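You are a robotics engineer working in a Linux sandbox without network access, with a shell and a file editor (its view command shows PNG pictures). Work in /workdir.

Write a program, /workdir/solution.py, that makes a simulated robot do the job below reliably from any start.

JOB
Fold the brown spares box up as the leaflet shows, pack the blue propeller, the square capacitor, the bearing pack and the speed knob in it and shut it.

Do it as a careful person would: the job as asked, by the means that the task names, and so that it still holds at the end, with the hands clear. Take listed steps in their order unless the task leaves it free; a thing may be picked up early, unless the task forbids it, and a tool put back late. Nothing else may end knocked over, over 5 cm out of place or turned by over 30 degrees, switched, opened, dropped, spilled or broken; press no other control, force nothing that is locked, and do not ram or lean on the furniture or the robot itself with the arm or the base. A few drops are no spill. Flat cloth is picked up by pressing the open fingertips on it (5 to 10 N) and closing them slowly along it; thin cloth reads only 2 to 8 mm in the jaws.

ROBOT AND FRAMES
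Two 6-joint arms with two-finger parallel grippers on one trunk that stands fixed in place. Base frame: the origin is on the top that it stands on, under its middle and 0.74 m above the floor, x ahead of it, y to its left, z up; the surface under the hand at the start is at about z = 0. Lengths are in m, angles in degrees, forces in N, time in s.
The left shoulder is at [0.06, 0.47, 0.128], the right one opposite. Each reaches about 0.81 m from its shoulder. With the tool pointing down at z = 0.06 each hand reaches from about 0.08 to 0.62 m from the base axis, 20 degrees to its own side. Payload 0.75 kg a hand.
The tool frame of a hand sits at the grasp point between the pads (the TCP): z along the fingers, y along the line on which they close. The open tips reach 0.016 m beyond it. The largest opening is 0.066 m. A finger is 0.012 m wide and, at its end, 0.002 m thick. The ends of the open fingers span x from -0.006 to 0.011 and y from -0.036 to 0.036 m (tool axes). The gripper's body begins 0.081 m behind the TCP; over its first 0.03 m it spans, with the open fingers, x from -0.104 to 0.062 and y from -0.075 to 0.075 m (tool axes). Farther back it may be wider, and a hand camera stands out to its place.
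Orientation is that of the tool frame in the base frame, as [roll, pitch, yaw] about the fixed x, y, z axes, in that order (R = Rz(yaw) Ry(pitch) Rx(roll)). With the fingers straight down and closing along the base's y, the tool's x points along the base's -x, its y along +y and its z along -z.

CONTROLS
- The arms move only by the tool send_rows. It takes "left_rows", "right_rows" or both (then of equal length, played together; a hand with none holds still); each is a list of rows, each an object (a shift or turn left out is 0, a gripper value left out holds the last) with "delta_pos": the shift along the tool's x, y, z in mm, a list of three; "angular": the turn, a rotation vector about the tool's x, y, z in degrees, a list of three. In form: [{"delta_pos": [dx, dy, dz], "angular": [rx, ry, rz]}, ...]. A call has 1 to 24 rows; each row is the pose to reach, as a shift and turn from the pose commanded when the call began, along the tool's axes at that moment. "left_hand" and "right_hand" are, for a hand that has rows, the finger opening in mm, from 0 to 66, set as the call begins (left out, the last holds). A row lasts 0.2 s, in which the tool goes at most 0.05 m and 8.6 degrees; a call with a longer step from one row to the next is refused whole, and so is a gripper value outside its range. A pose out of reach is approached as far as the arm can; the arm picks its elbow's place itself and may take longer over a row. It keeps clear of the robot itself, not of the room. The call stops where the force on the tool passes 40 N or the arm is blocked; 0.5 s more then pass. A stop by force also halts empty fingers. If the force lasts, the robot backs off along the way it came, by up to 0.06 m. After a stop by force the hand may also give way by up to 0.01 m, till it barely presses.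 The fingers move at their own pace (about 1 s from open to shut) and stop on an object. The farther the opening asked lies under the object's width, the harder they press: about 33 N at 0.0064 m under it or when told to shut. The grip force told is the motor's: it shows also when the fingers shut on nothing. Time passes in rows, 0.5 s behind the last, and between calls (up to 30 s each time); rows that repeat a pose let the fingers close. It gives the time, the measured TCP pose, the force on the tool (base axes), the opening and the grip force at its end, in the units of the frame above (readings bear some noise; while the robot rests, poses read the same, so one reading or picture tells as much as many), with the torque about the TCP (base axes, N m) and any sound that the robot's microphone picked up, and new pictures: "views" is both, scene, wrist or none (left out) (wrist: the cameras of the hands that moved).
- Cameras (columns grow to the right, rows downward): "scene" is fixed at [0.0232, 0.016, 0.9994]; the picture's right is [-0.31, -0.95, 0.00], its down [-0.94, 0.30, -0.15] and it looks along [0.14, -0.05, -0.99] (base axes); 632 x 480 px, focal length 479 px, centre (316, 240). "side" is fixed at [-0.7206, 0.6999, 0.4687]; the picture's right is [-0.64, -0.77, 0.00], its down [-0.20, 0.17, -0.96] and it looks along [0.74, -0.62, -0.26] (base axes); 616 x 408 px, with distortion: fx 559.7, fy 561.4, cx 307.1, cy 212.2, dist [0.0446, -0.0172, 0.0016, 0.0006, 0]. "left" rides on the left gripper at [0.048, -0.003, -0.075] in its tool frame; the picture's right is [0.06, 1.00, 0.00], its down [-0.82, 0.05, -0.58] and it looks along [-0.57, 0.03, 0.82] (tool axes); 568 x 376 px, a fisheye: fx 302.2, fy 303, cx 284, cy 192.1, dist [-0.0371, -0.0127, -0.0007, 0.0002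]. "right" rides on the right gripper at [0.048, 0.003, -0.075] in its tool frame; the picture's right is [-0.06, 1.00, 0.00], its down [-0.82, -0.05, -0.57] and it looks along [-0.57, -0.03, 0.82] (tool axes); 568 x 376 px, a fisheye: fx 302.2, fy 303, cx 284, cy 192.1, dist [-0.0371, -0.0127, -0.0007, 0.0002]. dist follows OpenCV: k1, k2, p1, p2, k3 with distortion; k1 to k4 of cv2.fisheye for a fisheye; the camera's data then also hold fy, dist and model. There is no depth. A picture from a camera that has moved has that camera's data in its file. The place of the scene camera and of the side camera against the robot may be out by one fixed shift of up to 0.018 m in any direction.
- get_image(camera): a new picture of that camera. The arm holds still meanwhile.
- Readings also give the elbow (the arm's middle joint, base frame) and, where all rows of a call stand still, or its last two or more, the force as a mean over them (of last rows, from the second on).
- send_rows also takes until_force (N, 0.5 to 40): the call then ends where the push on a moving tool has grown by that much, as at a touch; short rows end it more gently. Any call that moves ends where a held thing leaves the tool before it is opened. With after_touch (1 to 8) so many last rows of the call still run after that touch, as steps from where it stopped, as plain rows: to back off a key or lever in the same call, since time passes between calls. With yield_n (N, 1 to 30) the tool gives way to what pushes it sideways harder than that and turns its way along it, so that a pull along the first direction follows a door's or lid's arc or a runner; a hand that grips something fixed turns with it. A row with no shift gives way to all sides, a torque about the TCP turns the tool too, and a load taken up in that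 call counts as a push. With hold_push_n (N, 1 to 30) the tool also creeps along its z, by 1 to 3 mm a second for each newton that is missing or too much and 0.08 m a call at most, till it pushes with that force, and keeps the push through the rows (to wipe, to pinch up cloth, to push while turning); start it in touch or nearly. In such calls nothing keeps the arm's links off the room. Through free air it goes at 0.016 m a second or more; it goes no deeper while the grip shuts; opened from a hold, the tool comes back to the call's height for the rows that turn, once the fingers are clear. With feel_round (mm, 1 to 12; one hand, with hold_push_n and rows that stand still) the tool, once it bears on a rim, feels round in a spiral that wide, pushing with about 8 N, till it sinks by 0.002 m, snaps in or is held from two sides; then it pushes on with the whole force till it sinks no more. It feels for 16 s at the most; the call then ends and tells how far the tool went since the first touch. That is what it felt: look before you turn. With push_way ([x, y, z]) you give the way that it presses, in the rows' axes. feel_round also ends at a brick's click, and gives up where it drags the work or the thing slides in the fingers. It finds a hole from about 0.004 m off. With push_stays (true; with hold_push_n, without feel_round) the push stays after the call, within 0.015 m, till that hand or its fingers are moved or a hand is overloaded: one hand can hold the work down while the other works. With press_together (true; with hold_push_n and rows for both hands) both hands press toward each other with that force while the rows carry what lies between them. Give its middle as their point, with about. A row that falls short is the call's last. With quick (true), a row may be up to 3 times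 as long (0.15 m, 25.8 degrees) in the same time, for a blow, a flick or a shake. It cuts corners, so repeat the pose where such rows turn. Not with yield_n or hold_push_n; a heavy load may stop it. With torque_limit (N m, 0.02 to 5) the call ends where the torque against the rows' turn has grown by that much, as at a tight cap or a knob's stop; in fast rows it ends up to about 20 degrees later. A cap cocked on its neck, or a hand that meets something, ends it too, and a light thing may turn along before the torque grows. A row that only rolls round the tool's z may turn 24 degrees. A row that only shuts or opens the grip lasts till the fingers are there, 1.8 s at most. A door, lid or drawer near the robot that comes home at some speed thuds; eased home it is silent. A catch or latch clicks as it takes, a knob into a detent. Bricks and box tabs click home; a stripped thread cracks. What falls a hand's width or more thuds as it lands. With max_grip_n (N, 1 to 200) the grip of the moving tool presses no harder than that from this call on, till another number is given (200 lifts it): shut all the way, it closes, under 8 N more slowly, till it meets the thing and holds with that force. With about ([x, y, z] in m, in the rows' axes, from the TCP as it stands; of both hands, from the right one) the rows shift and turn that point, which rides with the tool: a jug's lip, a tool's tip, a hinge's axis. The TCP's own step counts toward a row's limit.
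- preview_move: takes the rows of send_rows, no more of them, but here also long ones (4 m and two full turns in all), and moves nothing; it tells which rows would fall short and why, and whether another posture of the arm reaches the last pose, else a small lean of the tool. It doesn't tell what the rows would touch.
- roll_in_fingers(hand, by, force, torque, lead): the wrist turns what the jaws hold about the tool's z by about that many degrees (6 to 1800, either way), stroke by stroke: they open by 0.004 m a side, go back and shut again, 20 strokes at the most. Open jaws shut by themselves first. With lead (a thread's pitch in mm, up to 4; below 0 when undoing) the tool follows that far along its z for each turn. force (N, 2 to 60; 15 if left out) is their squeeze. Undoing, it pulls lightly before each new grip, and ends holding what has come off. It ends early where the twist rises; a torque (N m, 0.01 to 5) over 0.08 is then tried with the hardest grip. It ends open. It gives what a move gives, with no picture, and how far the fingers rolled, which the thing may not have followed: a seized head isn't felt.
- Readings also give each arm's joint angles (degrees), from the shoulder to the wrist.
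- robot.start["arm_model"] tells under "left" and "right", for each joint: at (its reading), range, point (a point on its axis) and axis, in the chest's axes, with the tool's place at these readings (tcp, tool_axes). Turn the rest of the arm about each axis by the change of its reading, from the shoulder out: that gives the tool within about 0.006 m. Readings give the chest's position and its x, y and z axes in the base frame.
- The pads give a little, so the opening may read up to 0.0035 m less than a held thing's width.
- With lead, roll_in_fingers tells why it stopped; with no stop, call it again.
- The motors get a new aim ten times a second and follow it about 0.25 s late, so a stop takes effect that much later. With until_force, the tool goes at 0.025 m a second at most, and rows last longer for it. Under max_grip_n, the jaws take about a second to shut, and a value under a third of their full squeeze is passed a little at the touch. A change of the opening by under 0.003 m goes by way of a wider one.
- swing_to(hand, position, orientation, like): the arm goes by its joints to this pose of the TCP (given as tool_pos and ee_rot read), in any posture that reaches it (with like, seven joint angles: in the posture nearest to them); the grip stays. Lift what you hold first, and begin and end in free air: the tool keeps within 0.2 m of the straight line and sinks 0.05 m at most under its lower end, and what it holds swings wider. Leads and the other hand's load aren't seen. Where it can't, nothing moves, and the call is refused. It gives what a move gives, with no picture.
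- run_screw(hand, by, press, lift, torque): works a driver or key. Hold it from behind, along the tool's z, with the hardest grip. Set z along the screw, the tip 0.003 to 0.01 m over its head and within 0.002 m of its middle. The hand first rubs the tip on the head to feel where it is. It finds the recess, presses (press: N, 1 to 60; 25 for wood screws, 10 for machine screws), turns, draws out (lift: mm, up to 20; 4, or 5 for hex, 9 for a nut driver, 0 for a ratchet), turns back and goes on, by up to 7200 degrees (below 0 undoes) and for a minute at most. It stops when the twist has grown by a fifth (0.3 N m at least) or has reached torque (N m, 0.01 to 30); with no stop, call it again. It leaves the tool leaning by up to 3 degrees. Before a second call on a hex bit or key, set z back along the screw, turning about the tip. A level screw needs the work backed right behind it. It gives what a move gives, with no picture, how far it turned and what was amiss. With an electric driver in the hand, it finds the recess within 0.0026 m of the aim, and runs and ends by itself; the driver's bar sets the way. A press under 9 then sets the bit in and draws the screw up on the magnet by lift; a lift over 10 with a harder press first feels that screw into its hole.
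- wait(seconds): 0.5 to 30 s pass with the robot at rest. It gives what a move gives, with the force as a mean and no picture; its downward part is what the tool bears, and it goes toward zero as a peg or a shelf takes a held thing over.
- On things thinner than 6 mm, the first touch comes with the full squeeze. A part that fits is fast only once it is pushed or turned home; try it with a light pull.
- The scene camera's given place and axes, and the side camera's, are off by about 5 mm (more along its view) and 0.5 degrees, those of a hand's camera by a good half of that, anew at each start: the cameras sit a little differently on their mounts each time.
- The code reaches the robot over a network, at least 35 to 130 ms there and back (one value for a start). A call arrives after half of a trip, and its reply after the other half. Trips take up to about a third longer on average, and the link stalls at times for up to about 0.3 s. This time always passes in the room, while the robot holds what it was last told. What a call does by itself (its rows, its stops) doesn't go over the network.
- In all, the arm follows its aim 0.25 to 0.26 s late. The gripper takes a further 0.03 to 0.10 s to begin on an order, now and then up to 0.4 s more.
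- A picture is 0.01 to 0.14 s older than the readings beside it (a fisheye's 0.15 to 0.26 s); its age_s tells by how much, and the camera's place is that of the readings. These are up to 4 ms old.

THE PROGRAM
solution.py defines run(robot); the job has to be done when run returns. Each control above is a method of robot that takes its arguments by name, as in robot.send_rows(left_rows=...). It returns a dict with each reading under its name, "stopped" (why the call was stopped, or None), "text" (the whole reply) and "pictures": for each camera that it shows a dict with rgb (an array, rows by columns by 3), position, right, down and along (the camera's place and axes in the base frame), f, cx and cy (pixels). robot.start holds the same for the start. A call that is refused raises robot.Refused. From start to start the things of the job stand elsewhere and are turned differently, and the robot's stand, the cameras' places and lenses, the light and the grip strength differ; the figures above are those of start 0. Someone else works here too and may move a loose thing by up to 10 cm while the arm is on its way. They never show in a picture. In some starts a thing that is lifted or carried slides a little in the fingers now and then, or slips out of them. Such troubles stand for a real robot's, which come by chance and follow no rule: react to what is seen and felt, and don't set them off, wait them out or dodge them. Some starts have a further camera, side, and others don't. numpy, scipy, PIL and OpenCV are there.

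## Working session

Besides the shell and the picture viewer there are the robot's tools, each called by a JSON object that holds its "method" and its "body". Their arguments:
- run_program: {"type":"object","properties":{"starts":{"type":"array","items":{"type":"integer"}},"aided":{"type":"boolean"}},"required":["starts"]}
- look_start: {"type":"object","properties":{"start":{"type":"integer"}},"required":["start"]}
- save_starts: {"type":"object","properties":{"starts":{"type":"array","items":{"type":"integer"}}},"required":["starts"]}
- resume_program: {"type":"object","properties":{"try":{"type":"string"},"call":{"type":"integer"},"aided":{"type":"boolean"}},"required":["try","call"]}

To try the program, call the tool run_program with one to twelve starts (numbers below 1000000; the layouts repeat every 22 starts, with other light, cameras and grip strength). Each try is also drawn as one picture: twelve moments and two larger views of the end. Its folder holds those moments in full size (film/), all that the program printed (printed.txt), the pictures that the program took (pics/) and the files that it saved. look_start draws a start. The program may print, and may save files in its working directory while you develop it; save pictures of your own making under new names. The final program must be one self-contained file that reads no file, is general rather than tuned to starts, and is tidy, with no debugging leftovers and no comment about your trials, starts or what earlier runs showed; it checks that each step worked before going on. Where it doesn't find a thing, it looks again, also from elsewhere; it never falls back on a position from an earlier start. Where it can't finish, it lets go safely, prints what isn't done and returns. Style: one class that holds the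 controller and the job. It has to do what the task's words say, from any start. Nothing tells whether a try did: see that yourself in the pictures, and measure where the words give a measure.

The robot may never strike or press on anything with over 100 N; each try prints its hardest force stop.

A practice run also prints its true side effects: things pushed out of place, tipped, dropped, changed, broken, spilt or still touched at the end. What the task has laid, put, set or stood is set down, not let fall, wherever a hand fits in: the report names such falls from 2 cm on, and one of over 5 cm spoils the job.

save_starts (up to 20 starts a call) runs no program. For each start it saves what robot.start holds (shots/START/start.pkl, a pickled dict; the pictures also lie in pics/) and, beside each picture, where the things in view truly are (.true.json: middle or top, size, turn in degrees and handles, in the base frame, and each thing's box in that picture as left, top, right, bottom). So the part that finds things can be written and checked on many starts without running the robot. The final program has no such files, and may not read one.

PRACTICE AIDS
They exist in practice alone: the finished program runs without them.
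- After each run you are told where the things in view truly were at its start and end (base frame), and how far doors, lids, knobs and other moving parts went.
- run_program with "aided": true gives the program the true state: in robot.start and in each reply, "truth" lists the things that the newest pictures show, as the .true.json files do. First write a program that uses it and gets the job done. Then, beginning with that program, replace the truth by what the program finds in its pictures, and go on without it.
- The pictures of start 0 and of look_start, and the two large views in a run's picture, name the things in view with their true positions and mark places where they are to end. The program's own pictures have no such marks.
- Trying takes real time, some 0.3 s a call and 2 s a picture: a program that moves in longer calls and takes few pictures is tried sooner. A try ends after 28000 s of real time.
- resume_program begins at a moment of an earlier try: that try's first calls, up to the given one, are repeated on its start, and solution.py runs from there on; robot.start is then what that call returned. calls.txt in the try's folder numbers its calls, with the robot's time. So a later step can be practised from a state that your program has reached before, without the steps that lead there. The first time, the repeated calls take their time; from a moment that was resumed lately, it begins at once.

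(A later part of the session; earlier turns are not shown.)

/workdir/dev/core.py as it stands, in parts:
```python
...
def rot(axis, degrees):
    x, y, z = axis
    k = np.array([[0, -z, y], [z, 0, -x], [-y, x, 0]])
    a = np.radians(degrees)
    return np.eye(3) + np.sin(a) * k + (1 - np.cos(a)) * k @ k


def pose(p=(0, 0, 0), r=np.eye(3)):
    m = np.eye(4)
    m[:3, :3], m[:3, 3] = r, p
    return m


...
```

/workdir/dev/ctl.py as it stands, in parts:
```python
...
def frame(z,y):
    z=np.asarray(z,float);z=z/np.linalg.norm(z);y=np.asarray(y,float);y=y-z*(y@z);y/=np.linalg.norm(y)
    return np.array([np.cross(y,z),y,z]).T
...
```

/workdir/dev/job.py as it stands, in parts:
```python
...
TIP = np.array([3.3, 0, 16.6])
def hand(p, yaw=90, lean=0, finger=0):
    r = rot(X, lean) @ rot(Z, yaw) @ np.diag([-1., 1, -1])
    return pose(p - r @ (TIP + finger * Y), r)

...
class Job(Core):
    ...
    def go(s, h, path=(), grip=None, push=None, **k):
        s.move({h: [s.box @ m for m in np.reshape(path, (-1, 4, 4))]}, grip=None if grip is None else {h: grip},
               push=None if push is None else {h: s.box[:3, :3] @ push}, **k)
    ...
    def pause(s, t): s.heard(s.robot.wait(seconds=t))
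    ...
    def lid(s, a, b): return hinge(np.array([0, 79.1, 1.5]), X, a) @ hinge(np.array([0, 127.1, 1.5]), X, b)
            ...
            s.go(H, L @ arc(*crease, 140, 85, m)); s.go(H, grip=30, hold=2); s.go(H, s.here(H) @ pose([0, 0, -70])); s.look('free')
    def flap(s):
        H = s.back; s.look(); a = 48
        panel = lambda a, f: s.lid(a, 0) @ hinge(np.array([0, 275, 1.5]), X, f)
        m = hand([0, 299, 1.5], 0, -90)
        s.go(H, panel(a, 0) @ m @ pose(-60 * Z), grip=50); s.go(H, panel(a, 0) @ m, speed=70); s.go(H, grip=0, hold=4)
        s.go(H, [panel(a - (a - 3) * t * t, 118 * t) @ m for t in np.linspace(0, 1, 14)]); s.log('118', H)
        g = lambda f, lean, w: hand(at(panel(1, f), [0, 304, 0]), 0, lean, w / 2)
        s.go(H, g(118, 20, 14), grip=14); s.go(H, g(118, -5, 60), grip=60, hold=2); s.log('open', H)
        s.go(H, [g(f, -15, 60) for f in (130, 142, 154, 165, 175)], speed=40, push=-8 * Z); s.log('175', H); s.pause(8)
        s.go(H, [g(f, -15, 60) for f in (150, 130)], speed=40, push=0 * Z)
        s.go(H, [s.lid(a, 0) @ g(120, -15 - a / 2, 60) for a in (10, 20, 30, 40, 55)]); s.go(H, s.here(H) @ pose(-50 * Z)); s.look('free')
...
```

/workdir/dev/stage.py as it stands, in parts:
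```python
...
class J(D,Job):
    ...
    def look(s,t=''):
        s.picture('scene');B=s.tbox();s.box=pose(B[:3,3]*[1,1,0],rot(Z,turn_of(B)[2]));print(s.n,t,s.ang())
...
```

{"method": "resume_program", "body": {"try": "043_start2", "call": 339, "aided": true}}

```text
start 2: the program ran to its end; ended at 534 s after 30 calls; force stops 1, the hardest at 42 N; side effects: spares box lid is still touched; picture: runs/044_start2/film.png
truly, at the start (base frame, m): brown spares box middle [0.233, -0.007, 0.002], turned -15.0 degrees; blue propeller middle [0.119, -0.202, 0.011], turned 91.0 degrees; brown spares box inside top [0.233, -0.006, 0.003], turned -15.0 degrees; square capacitor middle [0.235, -0.353, 0.009], turned -11.0 degrees; bearing pack middle [0.166, -0.294, 0.009], turned 126.0 degrees; speed knob middle [0.279, -0.294, 0.009], turned 113.0 degrees; brown spares box lid flap middle [0.307, 0.278, 0.002], turned to 0.0 degrees (shut 90.0, open 0.0); brown spares box inner wall middle [0.193, -0.16, 0.002], turned to -0.0 degrees (shut 90.0, open 0.0); brown spares box right front ear middle [0.313, -0.137, 0.002], turned to -0.0 degrees (shut 90.0, open 0.0); brown spares box wall top middle [0.2, -0.134, 0.002], turned to -0.0 degrees (shut 90.0, open 0.0); brown spares box front wall middle [0.206, -0.107, 0.002], turned to -0.0 degrees (shut 90.0, open 0.0); brown spares box lid middle [0.283, 0.188, 0.002], turned to -0.0 degrees (shut 90.0, open 0.0); brown spares box right lid wing middle [0.381, 0.165, 0.002], turned to 0.0 degrees (shut 90.0, open 0.0); brown spares box left lid wing middle [0.187, 0.216, 0.002], turned to 0.0 degrees (shut 90.0, open 0.0)
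truly, at the end (base frame, m): brown spares box middle [0.193, -0.117, 0.002], turned 5.0 degrees; blue propeller middle [0.329, -0.391, 0.015], turned 89.0 degrees; brown spares box inside top [0.193, -0.115, 0.003], turned 5.0 degrees; square capacitor middle [0.298, -0.423, 0.009], turned -16.0 degrees; bearing pack middle [0.169, -0.297, 0.009], turned 127.0 degrees; speed knob middle [0.279, -0.294, 0.009], turned 113.0 degrees; brown spares box lid middle [0.19, -0.085, 0.107], turned to 38.7 degrees (shut 90.0, open 0.0); brown spares box lid flap middle [0.195, -0.144, 0.148], turned to 102.5 degrees (shut 90.0, open 0.0); brown spares box wall top middle [0.199, -0.192, 0.05], turned to 87.1 degrees (shut 90.0, open 0.0); brown spares box back wall middle [0.186, -0.038, 0.026], turned to 90.8 degrees (shut 90.0, open 0.0); brown spares box right back ear middle [0.246, -0.04, 0.026], turned to 98.1 degrees (shut 90.0, open 0.0); brown spares box right lid wing middle [0.278, -0.093, 0.098], turned to 75.2 degrees (shut 90.0, open 0.0); brown spares box inner wall middle [0.199, -0.189, 0.026], turned to 92.0 degrees (shut 90.0, open 0.0); brown spares box left lid wing middle [0.107, -0.109, 0.098], turned to 82.5 degrees (shut 90.0, open 0.0); brown spares box front wall middle [0.2, -0.196, 0.026], turned to 89.4 degrees (shut 90.0, open 0.0); brown spares box left back ear middle [0.126, -0.05, 0.026], turned to 98.1 degrees (shut 90.0, open 0.0)
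truly, parts that move: brown spares box lid flap turns from 90 (shut) to 0 (open) degrees: 0 at the start, -1.4 to 172 on the way, 102.5 at the end; brown spares box inner wall turns from 90 (shut) to 0 (open) degrees: -0 at the start, -0 to 92.1 on the way, 92 at the end; brown spares box right front ear turns from 90 (shut) to 0 (open) degrees: -0 at the start, -0 to -0 on the way, -0 at the end; brown spares box wall top turns from 90 (shut) to 0 (open) degrees: -0 at the start, -0 to 87.2 on the way, 87.1 at the end; brown spares box front wall turns from 90 (shut) to 0 (open) degrees: -0 at the start, -0 to 90.7 on the way, 89.4 at the end; brown spares box lid turns from 90 (shut) to 0 (open) degrees: -0 at the start, -0.1 to 41.9 on the way, 38.7 at the end; brown spares box right lid wing turns from 90 (shut) to 0 (open) degrees: 0 at the start, 0 to 80.9 on the way, 75.2 at the end; brown spares box left lid wing turns from 90 (shut) to 0 (open) degrees: 0 at the start, 0 to 83.3 on the way, 82.5 at the end
```

```bash
cd /workdir && tools/o | sed 's/ IW=9.?\?//; s/ WT=8.?\?//; s/ .BE=9[1-4]?\?//g'
```

```text
== 044_start2
343 t=506 up l tip [  4.   71.1 170.9] err [ 0.7  1.2 -3.2] F [-1.2  5.3 -2.2] w 0.0 box [181.1 -19.7  -1. ] 3.4 t0 FL=103 LID=25 RW=81? LW=82? BW=75
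346  box [181.1 -19.8  -0. ] 3.4 t0 FL=103 LID=13 RW=81 LW=82 BW=31
352 t=522 55 l tip [  3.3 -14.6 142.7] err [-0.  -0.6 25.4] F [-4.5 21.8 18.7] w 0.0 box [181.5 -20.7   8.6] 3.3 t6 FL=103 LID=42 RW=79 LW=83 BW=91
356 t=525 off r tip [   1.4 -132.   109.1] err [ 1.4  0.6 -0.2] F [ 1.8  3.3 -1.8] w 19.9 box [184.  -49.1   0. ] 3.5 t0 FL=103 LID=41 RW=78 LW=83 LBE=101 BW=91 RBE=102
359 t=527 68 r tip [   0.4 -133.2  108.5] err [ 0.4 -0.6 -0.8] F [ 3.1  2.8 -1.7] w 19.9 box [187.  -75.4   0. ] 3.8 t0 FL=103 LID=42 RW=77 LW=83 LBE=100 BW=91 RBE=100
362 t=528 76 r tip [   0.3 -133.4  108.4] err [ 0.3 -0.8 -0.9] F [ 2.7  3.5 -0.8] w 19.9 box [189.  -91.3  -1. ] 4.2 t0 FL=103 LID=42 RW=76 LW=83 LBE=100 BW=91 RBE=100
365 t=530 83 r tip [   0.2 -133.6  108.3] err [ 0.2 -1.  -1. ] F [ 2.3  3.  -1.6] w 19.9 box [ 190.3 -103.5   -1. ] 4.7 t0 FL=102 LID=42 RW=75 LW=83 LBE=99 BW=91 RBE=99
368 t=532 90 r tip [   0.  -133.5  108.2] err [ 0.  -0.9 -1.1] F [ 2.4  2.3 -1.5] w 19.9 box [ 191.4 -110.8   -1. ] 4.8 t0 FL=102 LID=42 RW=75 LW=83 LBE=101 BW=91 RBE=101
   TEXT 369 ['stopped in row 3 (left hand): the force on the tool passed its limit at 42 N (the readings are from after the stop); the commanded pose is now the measured one'] [-0.2, -0.3, 1.3] [0.9, -0.6, 0.7]
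^^^^^^^^^^^^
  File "/workdir/dev/job.py", line 15, in go
    s.move({h: [s.box @ m for m in np.reshape(path, (-1, 4, 4))]}, grip=None if grip is None else {h: grip},
    ~~~~~~^^^^^^^^^^^^^^^^^^^^^^^^^^^^^^^^^^^^^^^^^^^^^^^^^^^^^^^^^^^^^^^^^^^^^^^^^^^^^^^^^^^^^^^^^^^^^^^^^^
           push=None if push is None else {h: s.box[:3, :3] @ push}, **k)
           ^^^^^^^^^^^^^^^^^^^^^^^^^^^^^^^^^^^^^^^^^^^^^^^^^^^^^^^^^^^^^^
  File "/workdir/dev/core.py", line 219, in move
    raise Trouble(stop or "a pose was out of reach")
core.Trouble: stopped in row 3 (left hand): the force on the tool passed its limit at 42 N (the readings are from after the stop); the commanded pose is now the measured one

04:02:08
```

```bash
cd /workdir
python3 - <<'E'
p='dev/job.py';s=open(p).read()
s=s.replace("    def flap(s):",'''    def crimp(s, frame, skew, end):
        """frame: origin on the crease, y outward along the flat tab, z to the inside"""
        H = s.back; r = rot(Z, skew) @ hand([0, 0, 0], 0, -90)[:3, :3]
        def g(f, w, back=0):
            return frame @ pose(rot(X, f) @ [0, 29, -1.5] - r @ (TIP - w / 2 * Y + back * Z), r)
        s.go(H, [pose(50 * Z) @ g(80, 58, 50), g(80, 58, 35)], grip=58); s.go(H, [g(80, 58), g(100, 58), g(122, 58)], speed=40); s.log('122', H)
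        for f in (122, 135, (135 + end) / 2, end):
            w = 29 * np.sin(np.radians(f)) + 2.5
            s.go(H, g(f, w), grip=w, speed=30, push=-4 * frame[:3, 1]); s.log(f, H)
        s.pause(8); s.go(H, g(100, 50), grip=50, push=0 * Z, speed=40); s.go(H, g(80, 50, 45)); s.look('free')
    def crimps(s):
        for d in (-1, 1):
            s.go(s.back, hand([0, 260, 260], 0, -30)); s.crimp(s.lid(40, 9) @ pose([d * 81.7, 225, 1.5], rot(Z, -90 * d)), 37 * d, 156)
        s.go(s.back, hand([0, 260, 260], 0, -30))
    def flap(s):''')
open(p,'w').write(s)
E
tools/s "'crimps','flap','shut',after='wings'"
```

```text
           push=None if push is None else {h: s.box[:3, :3] @ push}, **k)
           ^^^^^^^^^^^^^^^^^^^^^^^^^^^^^^^^^^^^^^^^^^^^^^^^^^^^^^^^^^^^^^
  File "/workdir/dev/core.py", line 194, in move
    raise Trouble(f"the {h} hand cannot reach {m[:3, 3].round()} {new.round()}")
core.Trouble: the left hand cannot reach [ 36. 178. 160.] [129.  -2. 129. -57.  89. 175.]
```

{"method": "resume_program", "body": {"try": "042_start2", "call": 320, "aided": true}}

```text
start 2: the program ran to its end; ended at 471 s after 1 calls; force stops 0; side effects: spares box is still touched; picture: runs/045_start2/film.png
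truly, at the start (base frame, m): brown spares box middle [0.233, -0.007, 0.002], turned -15.0 degrees; blue propeller middle [0.119, -0.202, 0.011], turned 91.0 degrees; brown spares box inside top [0.233, -0.006, 0.003], turned -15.0 degrees; square capacitor middle [0.235, -0.353, 0.009], turned -11.0 degrees; bearing pack middle [0.166, -0.294, 0.009], turned 126.0 degrees; speed knob middle [0.279, -0.294, 0.009], turned 113.0 degrees; brown spares box lid flap middle [0.307, 0.278, 0.002], turned to 0.0 degrees (shut 90.0, open 0.0); brown spares box inner wall middle [0.193, -0.16, 0.002], turned to -0.0 degrees (shut 90.0, open 0.0); brown spares box right front ear middle [0.313, -0.137, 0.002], turned to -0.0 degrees (shut 90.0, open 0.0); brown spares box wall top middle [0.2, -0.134, 0.002], turned to -0.0 degrees (shut 90.0, open 0.0); brown spares box front wall middle [0.206, -0.107, 0.002], turned to -0.0 degrees (shut 90.0, open 0.0); brown spares box lid middle [0.283, 0.188, 0.002], turned to -0.0 degrees (shut 90.0, open 0.0); brown spares box right lid wing middle [0.381, 0.165, 0.002], turned to 0.0 degrees (shut 90.0, open 0.0); brown spares box left lid wing middle [0.187, 0.216, 0.002], turned to 0.0 degrees (shut 90.0, open 0.0)
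truly, at the end (base frame, m): brown spares box middle [0.181, -0.02, 0.001], turned 3.0 degrees; blue propeller middle [0.329, -0.391, 0.015], turned 89.0 degrees; brown spares box inside top [0.181, -0.018, 0.003], turned 3.0 degrees; square capacitor middle [0.298, -0.423, 0.009], turned -16.0 degrees; bearing pack middle [0.169, -0.297, 0.009], turned 127.0 degrees; speed knob middle [0.279, -0.294, 0.009], turned 113.0 degrees; brown spares box inner wall middle [0.185, -0.092, 0.026], turned to 92.0 degrees (shut 90.0, open 0.0); brown spares box right side middle [0.267, -0.015, 0.026], turned to 89.5 degrees (shut 90.0, open 0.0); brown spares box right back ear middle [0.236, 0.057, 0.026], turned to 93.9 degrees (shut 90.0, open 0.0); brown spares box front wall middle [0.185, -0.099, 0.026], turned to 89.4 degrees (shut 90.0, open 0.0); brown spares box back wall middle [0.175, 0.078, 0.017], turned to 40.4 degrees (shut 90.0, open 0.0); brown spares box left side middle [0.094, -0.025, 0.026], turned to 89.3 degrees (shut 90.0, open 0.0); brown spares box wall top middle [0.185, -0.096, 0.05], turned to 87.1 degrees (shut 90.0, open 0.0); brown spares box left back ear middle [0.117, 0.051, 0.026], turned to 93.2 degrees (shut 90.0, open 0.0); brown spares box lid flap middle [0.168, 0.204, 0.16], turned to -1.4 degrees (shut 90.0, open 0.0); brown spares box lid middle [0.172, 0.144, 0.089], turned to 9.4 degrees (shut 90.0, open 0.0)
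truly, parts that move: brown spares box lid flap turns from 90 (shut) to 0 (open) degrees: 0 at the start, -1.4 to 0 on the way, -1.4 at the end; brown spares box inner wall turns from 90 (shut) to 0 (open) degrees: -0 at the start, -0 to 92 on the way, 92 at the end; brown spares box right front ear turns from 90 (shut) to 0 (open) degrees: -0 at the start, -0 to -0 on the way, -0 at the end; brown spares box wall top turns from 90 (shut) to 0 (open) degrees: -0 at the start, -0 to 87.1 on the way, 87.1 at the end; brown spares box front wall turns from 90 (shut) to 0 (open) degrees: -0 at the start, -0 to 89.4 on the way, 89.4 at the end; brown spares box lid turns from 90 (shut) to 0 (open) degrees: -0 at the start, -0 to 9.4 on the way, 9.4 at the end; brown spares box right lid wing turns from 90 (shut) to 0 (open) degrees: 0 at the start, 0 to 0 on the way, 0 at the end; brown spares box left lid wing turns from 90 (shut) to 0 (open) degrees: 0 at the start, 0 to 82.4 on the way, 82.4 at the end
```

```bash
cd /workdir && tools/o | sed 's/ IW=9.?\?//; s/ WT=8.?\?//; s/ .BE=9[1-4]?\?//g'
```

```text
== 045_start2

    ~~~~^^^^^^^^^^^^^^^^^^^^^^^^^^^^^^^^^^^^^^^^^^^^^^^^^^^^^^^^^^^
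  File "/workdir/dev/job.py", line 15, in go
    s.move({h: [s.box @ m for m in np.reshape(path, (-1, 4, 4))]}, grip=None if grip is None else {h: grip},
    ~~~~~~^^^^^^^^^^^^^^^^^^^^^^^^^^^^^^^^^^^^^^^^^^^^^^^^^^^^^^^^^^^^^^^^^^^^^^^^^^^^^^^^^^^^^^^^^^^^^^^^^^
           push=None if push is None else {h: s.box[:3, :3] @ push}, **k)
           ^^^^^^^^^^^^^^^^^^^^^^^^^^^^^^^^^^^^^^^^^^^^^^^^^^^^^^^^^^^^^^
  File "/workdir/dev/core.py", line 194, in move
    raise Trouble(f"the {h} hand cannot reach {m[:3, 3].round()} {new.round()}")
core.Trouble: the left hand cannot reach [ 36. 178. 160.] [129.  -2. 129. -57.  89. 175.]

04:03:06
```

```bash
cd /workdir && ls; wc -l dev/*.py
```

```text
dev
pics
runs
shots
solution.py
start0
tools
view
   18 dev/clear.py
  238 dev/core.py
   82 dev/ctl.py
   69 dev/dbg.py
   39 dev/flat.py
   29 dev/geo.py
  173 dev/job.py
   25 dev/stage.py
  673 total
```

```bash
cd /workdir && cat dev/core.py
```

```text
import re
import numpy as np
import cv2
from scipy.spatial.transform import Rotation
from scipy.ndimage import map_coordinates

HANDS = ("left", "right")
X, Y, Z = np.eye(3)
JOINTS = [0, 1, 3, 4, 5, 6]
DRAG = np.array([0.33, 0.17, 0.45, 0.155, 0.125, 0.30])
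DRAG_PER_LOAD = np.array([0, 0.07, 0, 0, 0, 0])
SAG_PER_LOAD = np.array([0, 0.142, 0.14, 0, 0.4, 0])
GAIN = np.array([64., 230, 200, 100, 140, 10])


def unit(v):
    v = np.asarray(v, float)
    return v / (np.linalg.norm(v, axis=-1, keepdims=True) + 1e-12)


def rot(axis, degrees):
    x, y, z = axis
    k = np.array([[0, -z, y], [z, 0, -x], [-y, x, 0]])
    a = np.radians(degrees)
    return np.eye(3) + np.sin(a) * k + (1 - np.cos(a)) * k @ k


def pose(p=(0, 0, 0), r=np.eye(3)):
    m = np.eye(4)
    m[:3, :3], m[:3, 3] = r, p
    return m


def inv(m):
    return pose(-m[:3, :3].T @ m[:3, 3], m[:3, :3].T)


def at(m, points):
    return np.asarray(points) @ m[:3, :3].T + m[:3, 3]


def hinge(point, axis, degrees):
    r = rot(axis, degrees)
    return pose(point - r @ point, r)


def twist(x):
    return pose(x[:3], Rotation.from_rotvec(x[3:6], degrees=True).as_matrix())


def turn_of(r):
    return Rotation.from_matrix(r[:3, :3]).as_rotvec(degrees=True)


def squared(r):
    u, _, v = np.linalg.svd(r)
    return u @ v


def blend(a, b, t):
    r = a[:3, :3] @ Rotation.from_rotvec(t * turn_of(inv(a) @ b), degrees=True).as_matrix()
    return pose((1 - t) * a[:3, 3] + t * b[:3, 3], r)


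def axes(z, y):
    z = unit(z)
    y = unit(np.asarray(y, float) - z * (z @ y))
    return np.array([np.cross(y, z), y, z]).T


def project(cam, p):
    x, y, z = p[..., 0], p[..., 1], p[..., 2]
    k = cam.get("dist", np.zeros(5))
    if cam.get("model") == "fisheye":
        r = np.hypot(x, y) + 1e-9
        t = np.arctan2(r, z)
        s = t * np.polyval([*k[3::-1], 1], t * t) / r
        a, b = x * s, y * s
    else:
        a, b = x / z, y / z
        r2 = a * a + b * b
        s = np.polyval([k[4], k[1], k[0], 1], r2)
        a, b = (a * s + 2 * k[2] * a * b + k[3] * (r2 + 2 * a * a),
                b * s + 2 * k[3] * a * b + k[2] * (r2 + 2 * b * b))
    return np.stack([cam["f"] * a + cam["cx"], cam.get("fy", cam["f"]) * b + cam["cy"]], -1)


class Trouble(Exception):
    pass


class Core:
    def __init__(self, robot):
        self.robot = robot
        self.reply = start = robot.start
        chest = pose(1000 * np.array(start["chest position"]), squared(np.array(start["chest axes"]).T))
        self.arm = {}
        for h in HANDS:
            m = start["arm_model"][h]
            self.arm[h] = dict(
                at=np.array(m["at"])[JOINTS], range=np.array(m["range"])[JOINTS],
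                point=at(chest, 1000 * np.array(m["point"])[JOINTS]),
                axis=unit(np.array(m["axis"])[JOINTS]) @ chest[:3, :3].T,
                tool=chest @ pose(1000 * np.array(m["tcp"]), squared(np.array(m["tool_axes"]).T)))
        self.offset = {h: np.zeros(6) for h in HANDS}
        self.mount = {h: np.zeros(6) for h in HANDS + ("scene", "side")}
        self.sent = {h: self.read_pose(h) for h in HANDS}
        self.aim = {h: self.read_joints(h) for h in HANDS}
        self.lean = {h: np.zeros(6) for h in HANDS}
        self.push = {h: np.zeros(3) for h in HANDS}

    def chain(self, h, q):
        arm, m, points, ways = self.arm[h], np.eye(4), [], []
        for point, axis, angle in zip(arm["point"], arm["axis"], q - arm["at"]):
            points.append(at(m, point))
            ways.append(m[:3, :3] @ axis)
            m = m @ hinge(point, axis, angle)
        return m @ arm["tool"], np.array(points), np.array(ways)

    def solve(self, h, goal, q):
        q = np.array(q, float)
        for _ in range(50):
            m, points, ways = self.chain(h, q)
            miss = np.r_[(goal[:3, 3] - m[:3, 3]) / 1000, np.radians(turn_of(goal @ inv(m)))]
            if abs(miss).max() < 2e-5:
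                break
            jac = np.vstack([np.cross(ways, m[:3, 3] - points).T / 1000, ways.T])
            step = np.degrees(np.linalg.solve(jac.T @ jac + 1e-6 * np.eye(6), jac.T @ miss))
            q += step * min(1, 15 / abs(step).max())
        return q

    def reaches(self, h, goal, q, margin=1.5):
        low, high = self.arm[h]["range"].T
        near = np.linalg.norm(self.chain(h, q + self.offset[h])[0][:3, 3] - goal[:3, 3]) < 0.5
        return near and (q > low + margin).all() and (q < high - margin).all()

    def read_pose(self, h):
        r = Rotation.from_euler("xyz", self.reply[h + "_ee_rot"], degrees=True).as_matrix()
        return pose(1000 * np.array(self.reply[h + "_tool_pos"]), r)

    def read_joints(self, h):
        return self.solve(h, self.read_pose(h), np.array(self.reply[h + "_joint angles"])[JOINTS])

    def tool(self, h):
        return self.chain(h, self.read_joints(h) + self.offset[h])[0]

    def goal(self, h):
        return self.chain(h, self.aim[h] + self.offset[h])[0]

    def command(self, h, q, lean, push):
        m, points, ways = self.chain(h, q)
        masses = (((points[1] + points[2]) / 2, 0.8, 1), ((points[2] + points[4]) / 2, 0.75, 2),
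                  (at(m, [-10, 0, -125]), 0.9, 5))
        load = -0.00981 * sum(kg * np.cross(ways, p - points)[:, 2] * (np.arange(6) <= last)
                              for p, kg, last in masses)
        press = np.degrees(np.cross(ways, at(m, [0, 0, 14]) - points) @ (push + Z) / 1000 / GAIN)
        return self.chain(h, q + lean * (DRAG + DRAG_PER_LOAD * abs(load)) - SAG_PER_LOAD * load + press)[0]

    def resume(self, h):
        self.aim[h] = self.read_joints(h)
        self.sent[h] = self.command(h, self.aim[h], 0, 0)
        self.lean[h], self.push[h] = np.zeros(6), np.zeros(3)

    def heard(self, reply):
        self.reply = reply

    def swing(self, h, goal):
        q = self.solve(h, goal, self.aim[h] + self.offset[h]) - self.offset[h]
        m = self.command(h, q, 0, np.zeros(3))
        self.heard(self.robot.swing_to(
            hand=h, position=(m[:3, 3] / 1000).tolist(), like=np.insert(q, 2, 0).tolist(),
            orientation=Rotation.from_matrix(m[:3, :3]).as_euler("xyz", degrees=True).tolist()))
        self.sent[h], self.aim[h], self.lean[h], self.push[h] = m, q, np.zeros(6), np.zeros(3)

    def move(self, paths, speed=150, spin=35, grip=None, push=None, hold=0, carrying=False, **options):
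        grip, push = grip or {}, push or {}
        paths = {**{h: [] for h in (*grip, *push)}, **paths}
        paths = {h: [self.goal(h), *np.reshape(p, (-1, 4, 4))] for h, p in paths.items()}
        legs = max(2, *map(len, paths.values()))
        poses = {h: [] for h in paths}
        for i in range(1, legs):
            ends = {h: (p[min(i, len(p)) - 1], p[min(i, len(p) - 1)]) for h, p in paths.items()}
            need = max(max(np.linalg.norm(a[:3, 3] - b[:3, 3]) / speed, np.linalg.norm(turn_of(inv(a) @ b)) / spin)
                       for a, b in ends.values())
            n = max(1, int(np.ceil(need / 0.2 - 0.05)))
            for h, (a, b) in ends.items():
                poses[h] += [blend(a, b, (k + 1) / n) for k in range(n)]
        rows = {h: [] for h in paths}
        for h in paths:
            q, lean = self.aim[h], self.lean[h]
            for i, m in enumerate(poses[h] + poses[h][-1:] * max(hold, 3 - len(poses[h]) if push else 0)):
                new = self.solve(h, m, q + self.offset[h]) - self.offset[h]
                if not self.reaches(h, m, new):
                    raise Trouble(f"the {h} hand cannot reach {m[:3, 3].round()} {new.round()}")
                q, lean = new, np.clip(lean + (new - q) / 0.1, -1, 1)
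                force = self.push[h] + (np.asarray(push.get(h, self.push[h])) - self.push[h]) * min(1, (i + 1) / 3)
                rows[h].append((self.command(h, q, lean, force), q, lean, force))
        first, count = 0, len(rows[h])
        while first < count:
            call = dict(options)
            for h in rows:
                steps = [inv(self.sent[h]) @ row[0] for row in rows[h][first:first + 24]]
                call[h + "_rows"] = [{"delta_pos": s[:3, 3].tolist(), "angular": turn_of(s).tolist()} for s in steps]
                if h in grip and first == 0:
                    call[h + "_hand"] = float(grip[h])
            self.heard(self.robot.send_rows(**call))
            for h in rows:
                self.sent[h], self.aim[h], self.lean[h], self.push[h] = rows[h][first:first + 24][-1]
            stop = self.reply["stopped"]
            if stop and "left the tool" in stop and not carrying:
                first += int(re.search(r"row (\d+)", stop + " row 24")[1])
                first = min(first, count - 1)
                for h in HANDS:
                    rows.setdefault(h, [(self.sent[h], self.aim[h], self.lean[h], self.push[h])] * count)
                    self.resume(h)
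            elif stop or "out of reach" in self.reply["text"]:
                for h in HANDS:
                    self.resume(h)
                raise Trouble(stop or "a pose was out of reach")
            else:
                first += 24

    def picture(self, name):
        reply = self.robot.get_image(camera=name)
        cam = dict(reply["pictures"][name], name=name)
        cam["place"] = pose(1000 * np.array(cam["position"]), squared(np.array([cam["right"], cam["down"], cam["along"]]).T))
        if name in HANDS:
            cam.update(joints=self.read_joints(name), place=inv(self.read_pose(name)) @ cam["place"],
                       opening=1000 * self.reply[name + "_width"])
        self.saw(reply, cam)
        return cam

    def saw(self, reply, cam):
        pass

    def camera(self, cam):
        m = cam["place"] @ twist(self.mount[cam["name"]])
        return self.chain(cam["name"], cam["joints"] + self.offset[cam["name"]])[0] @ m if "joints" in cam else m
```

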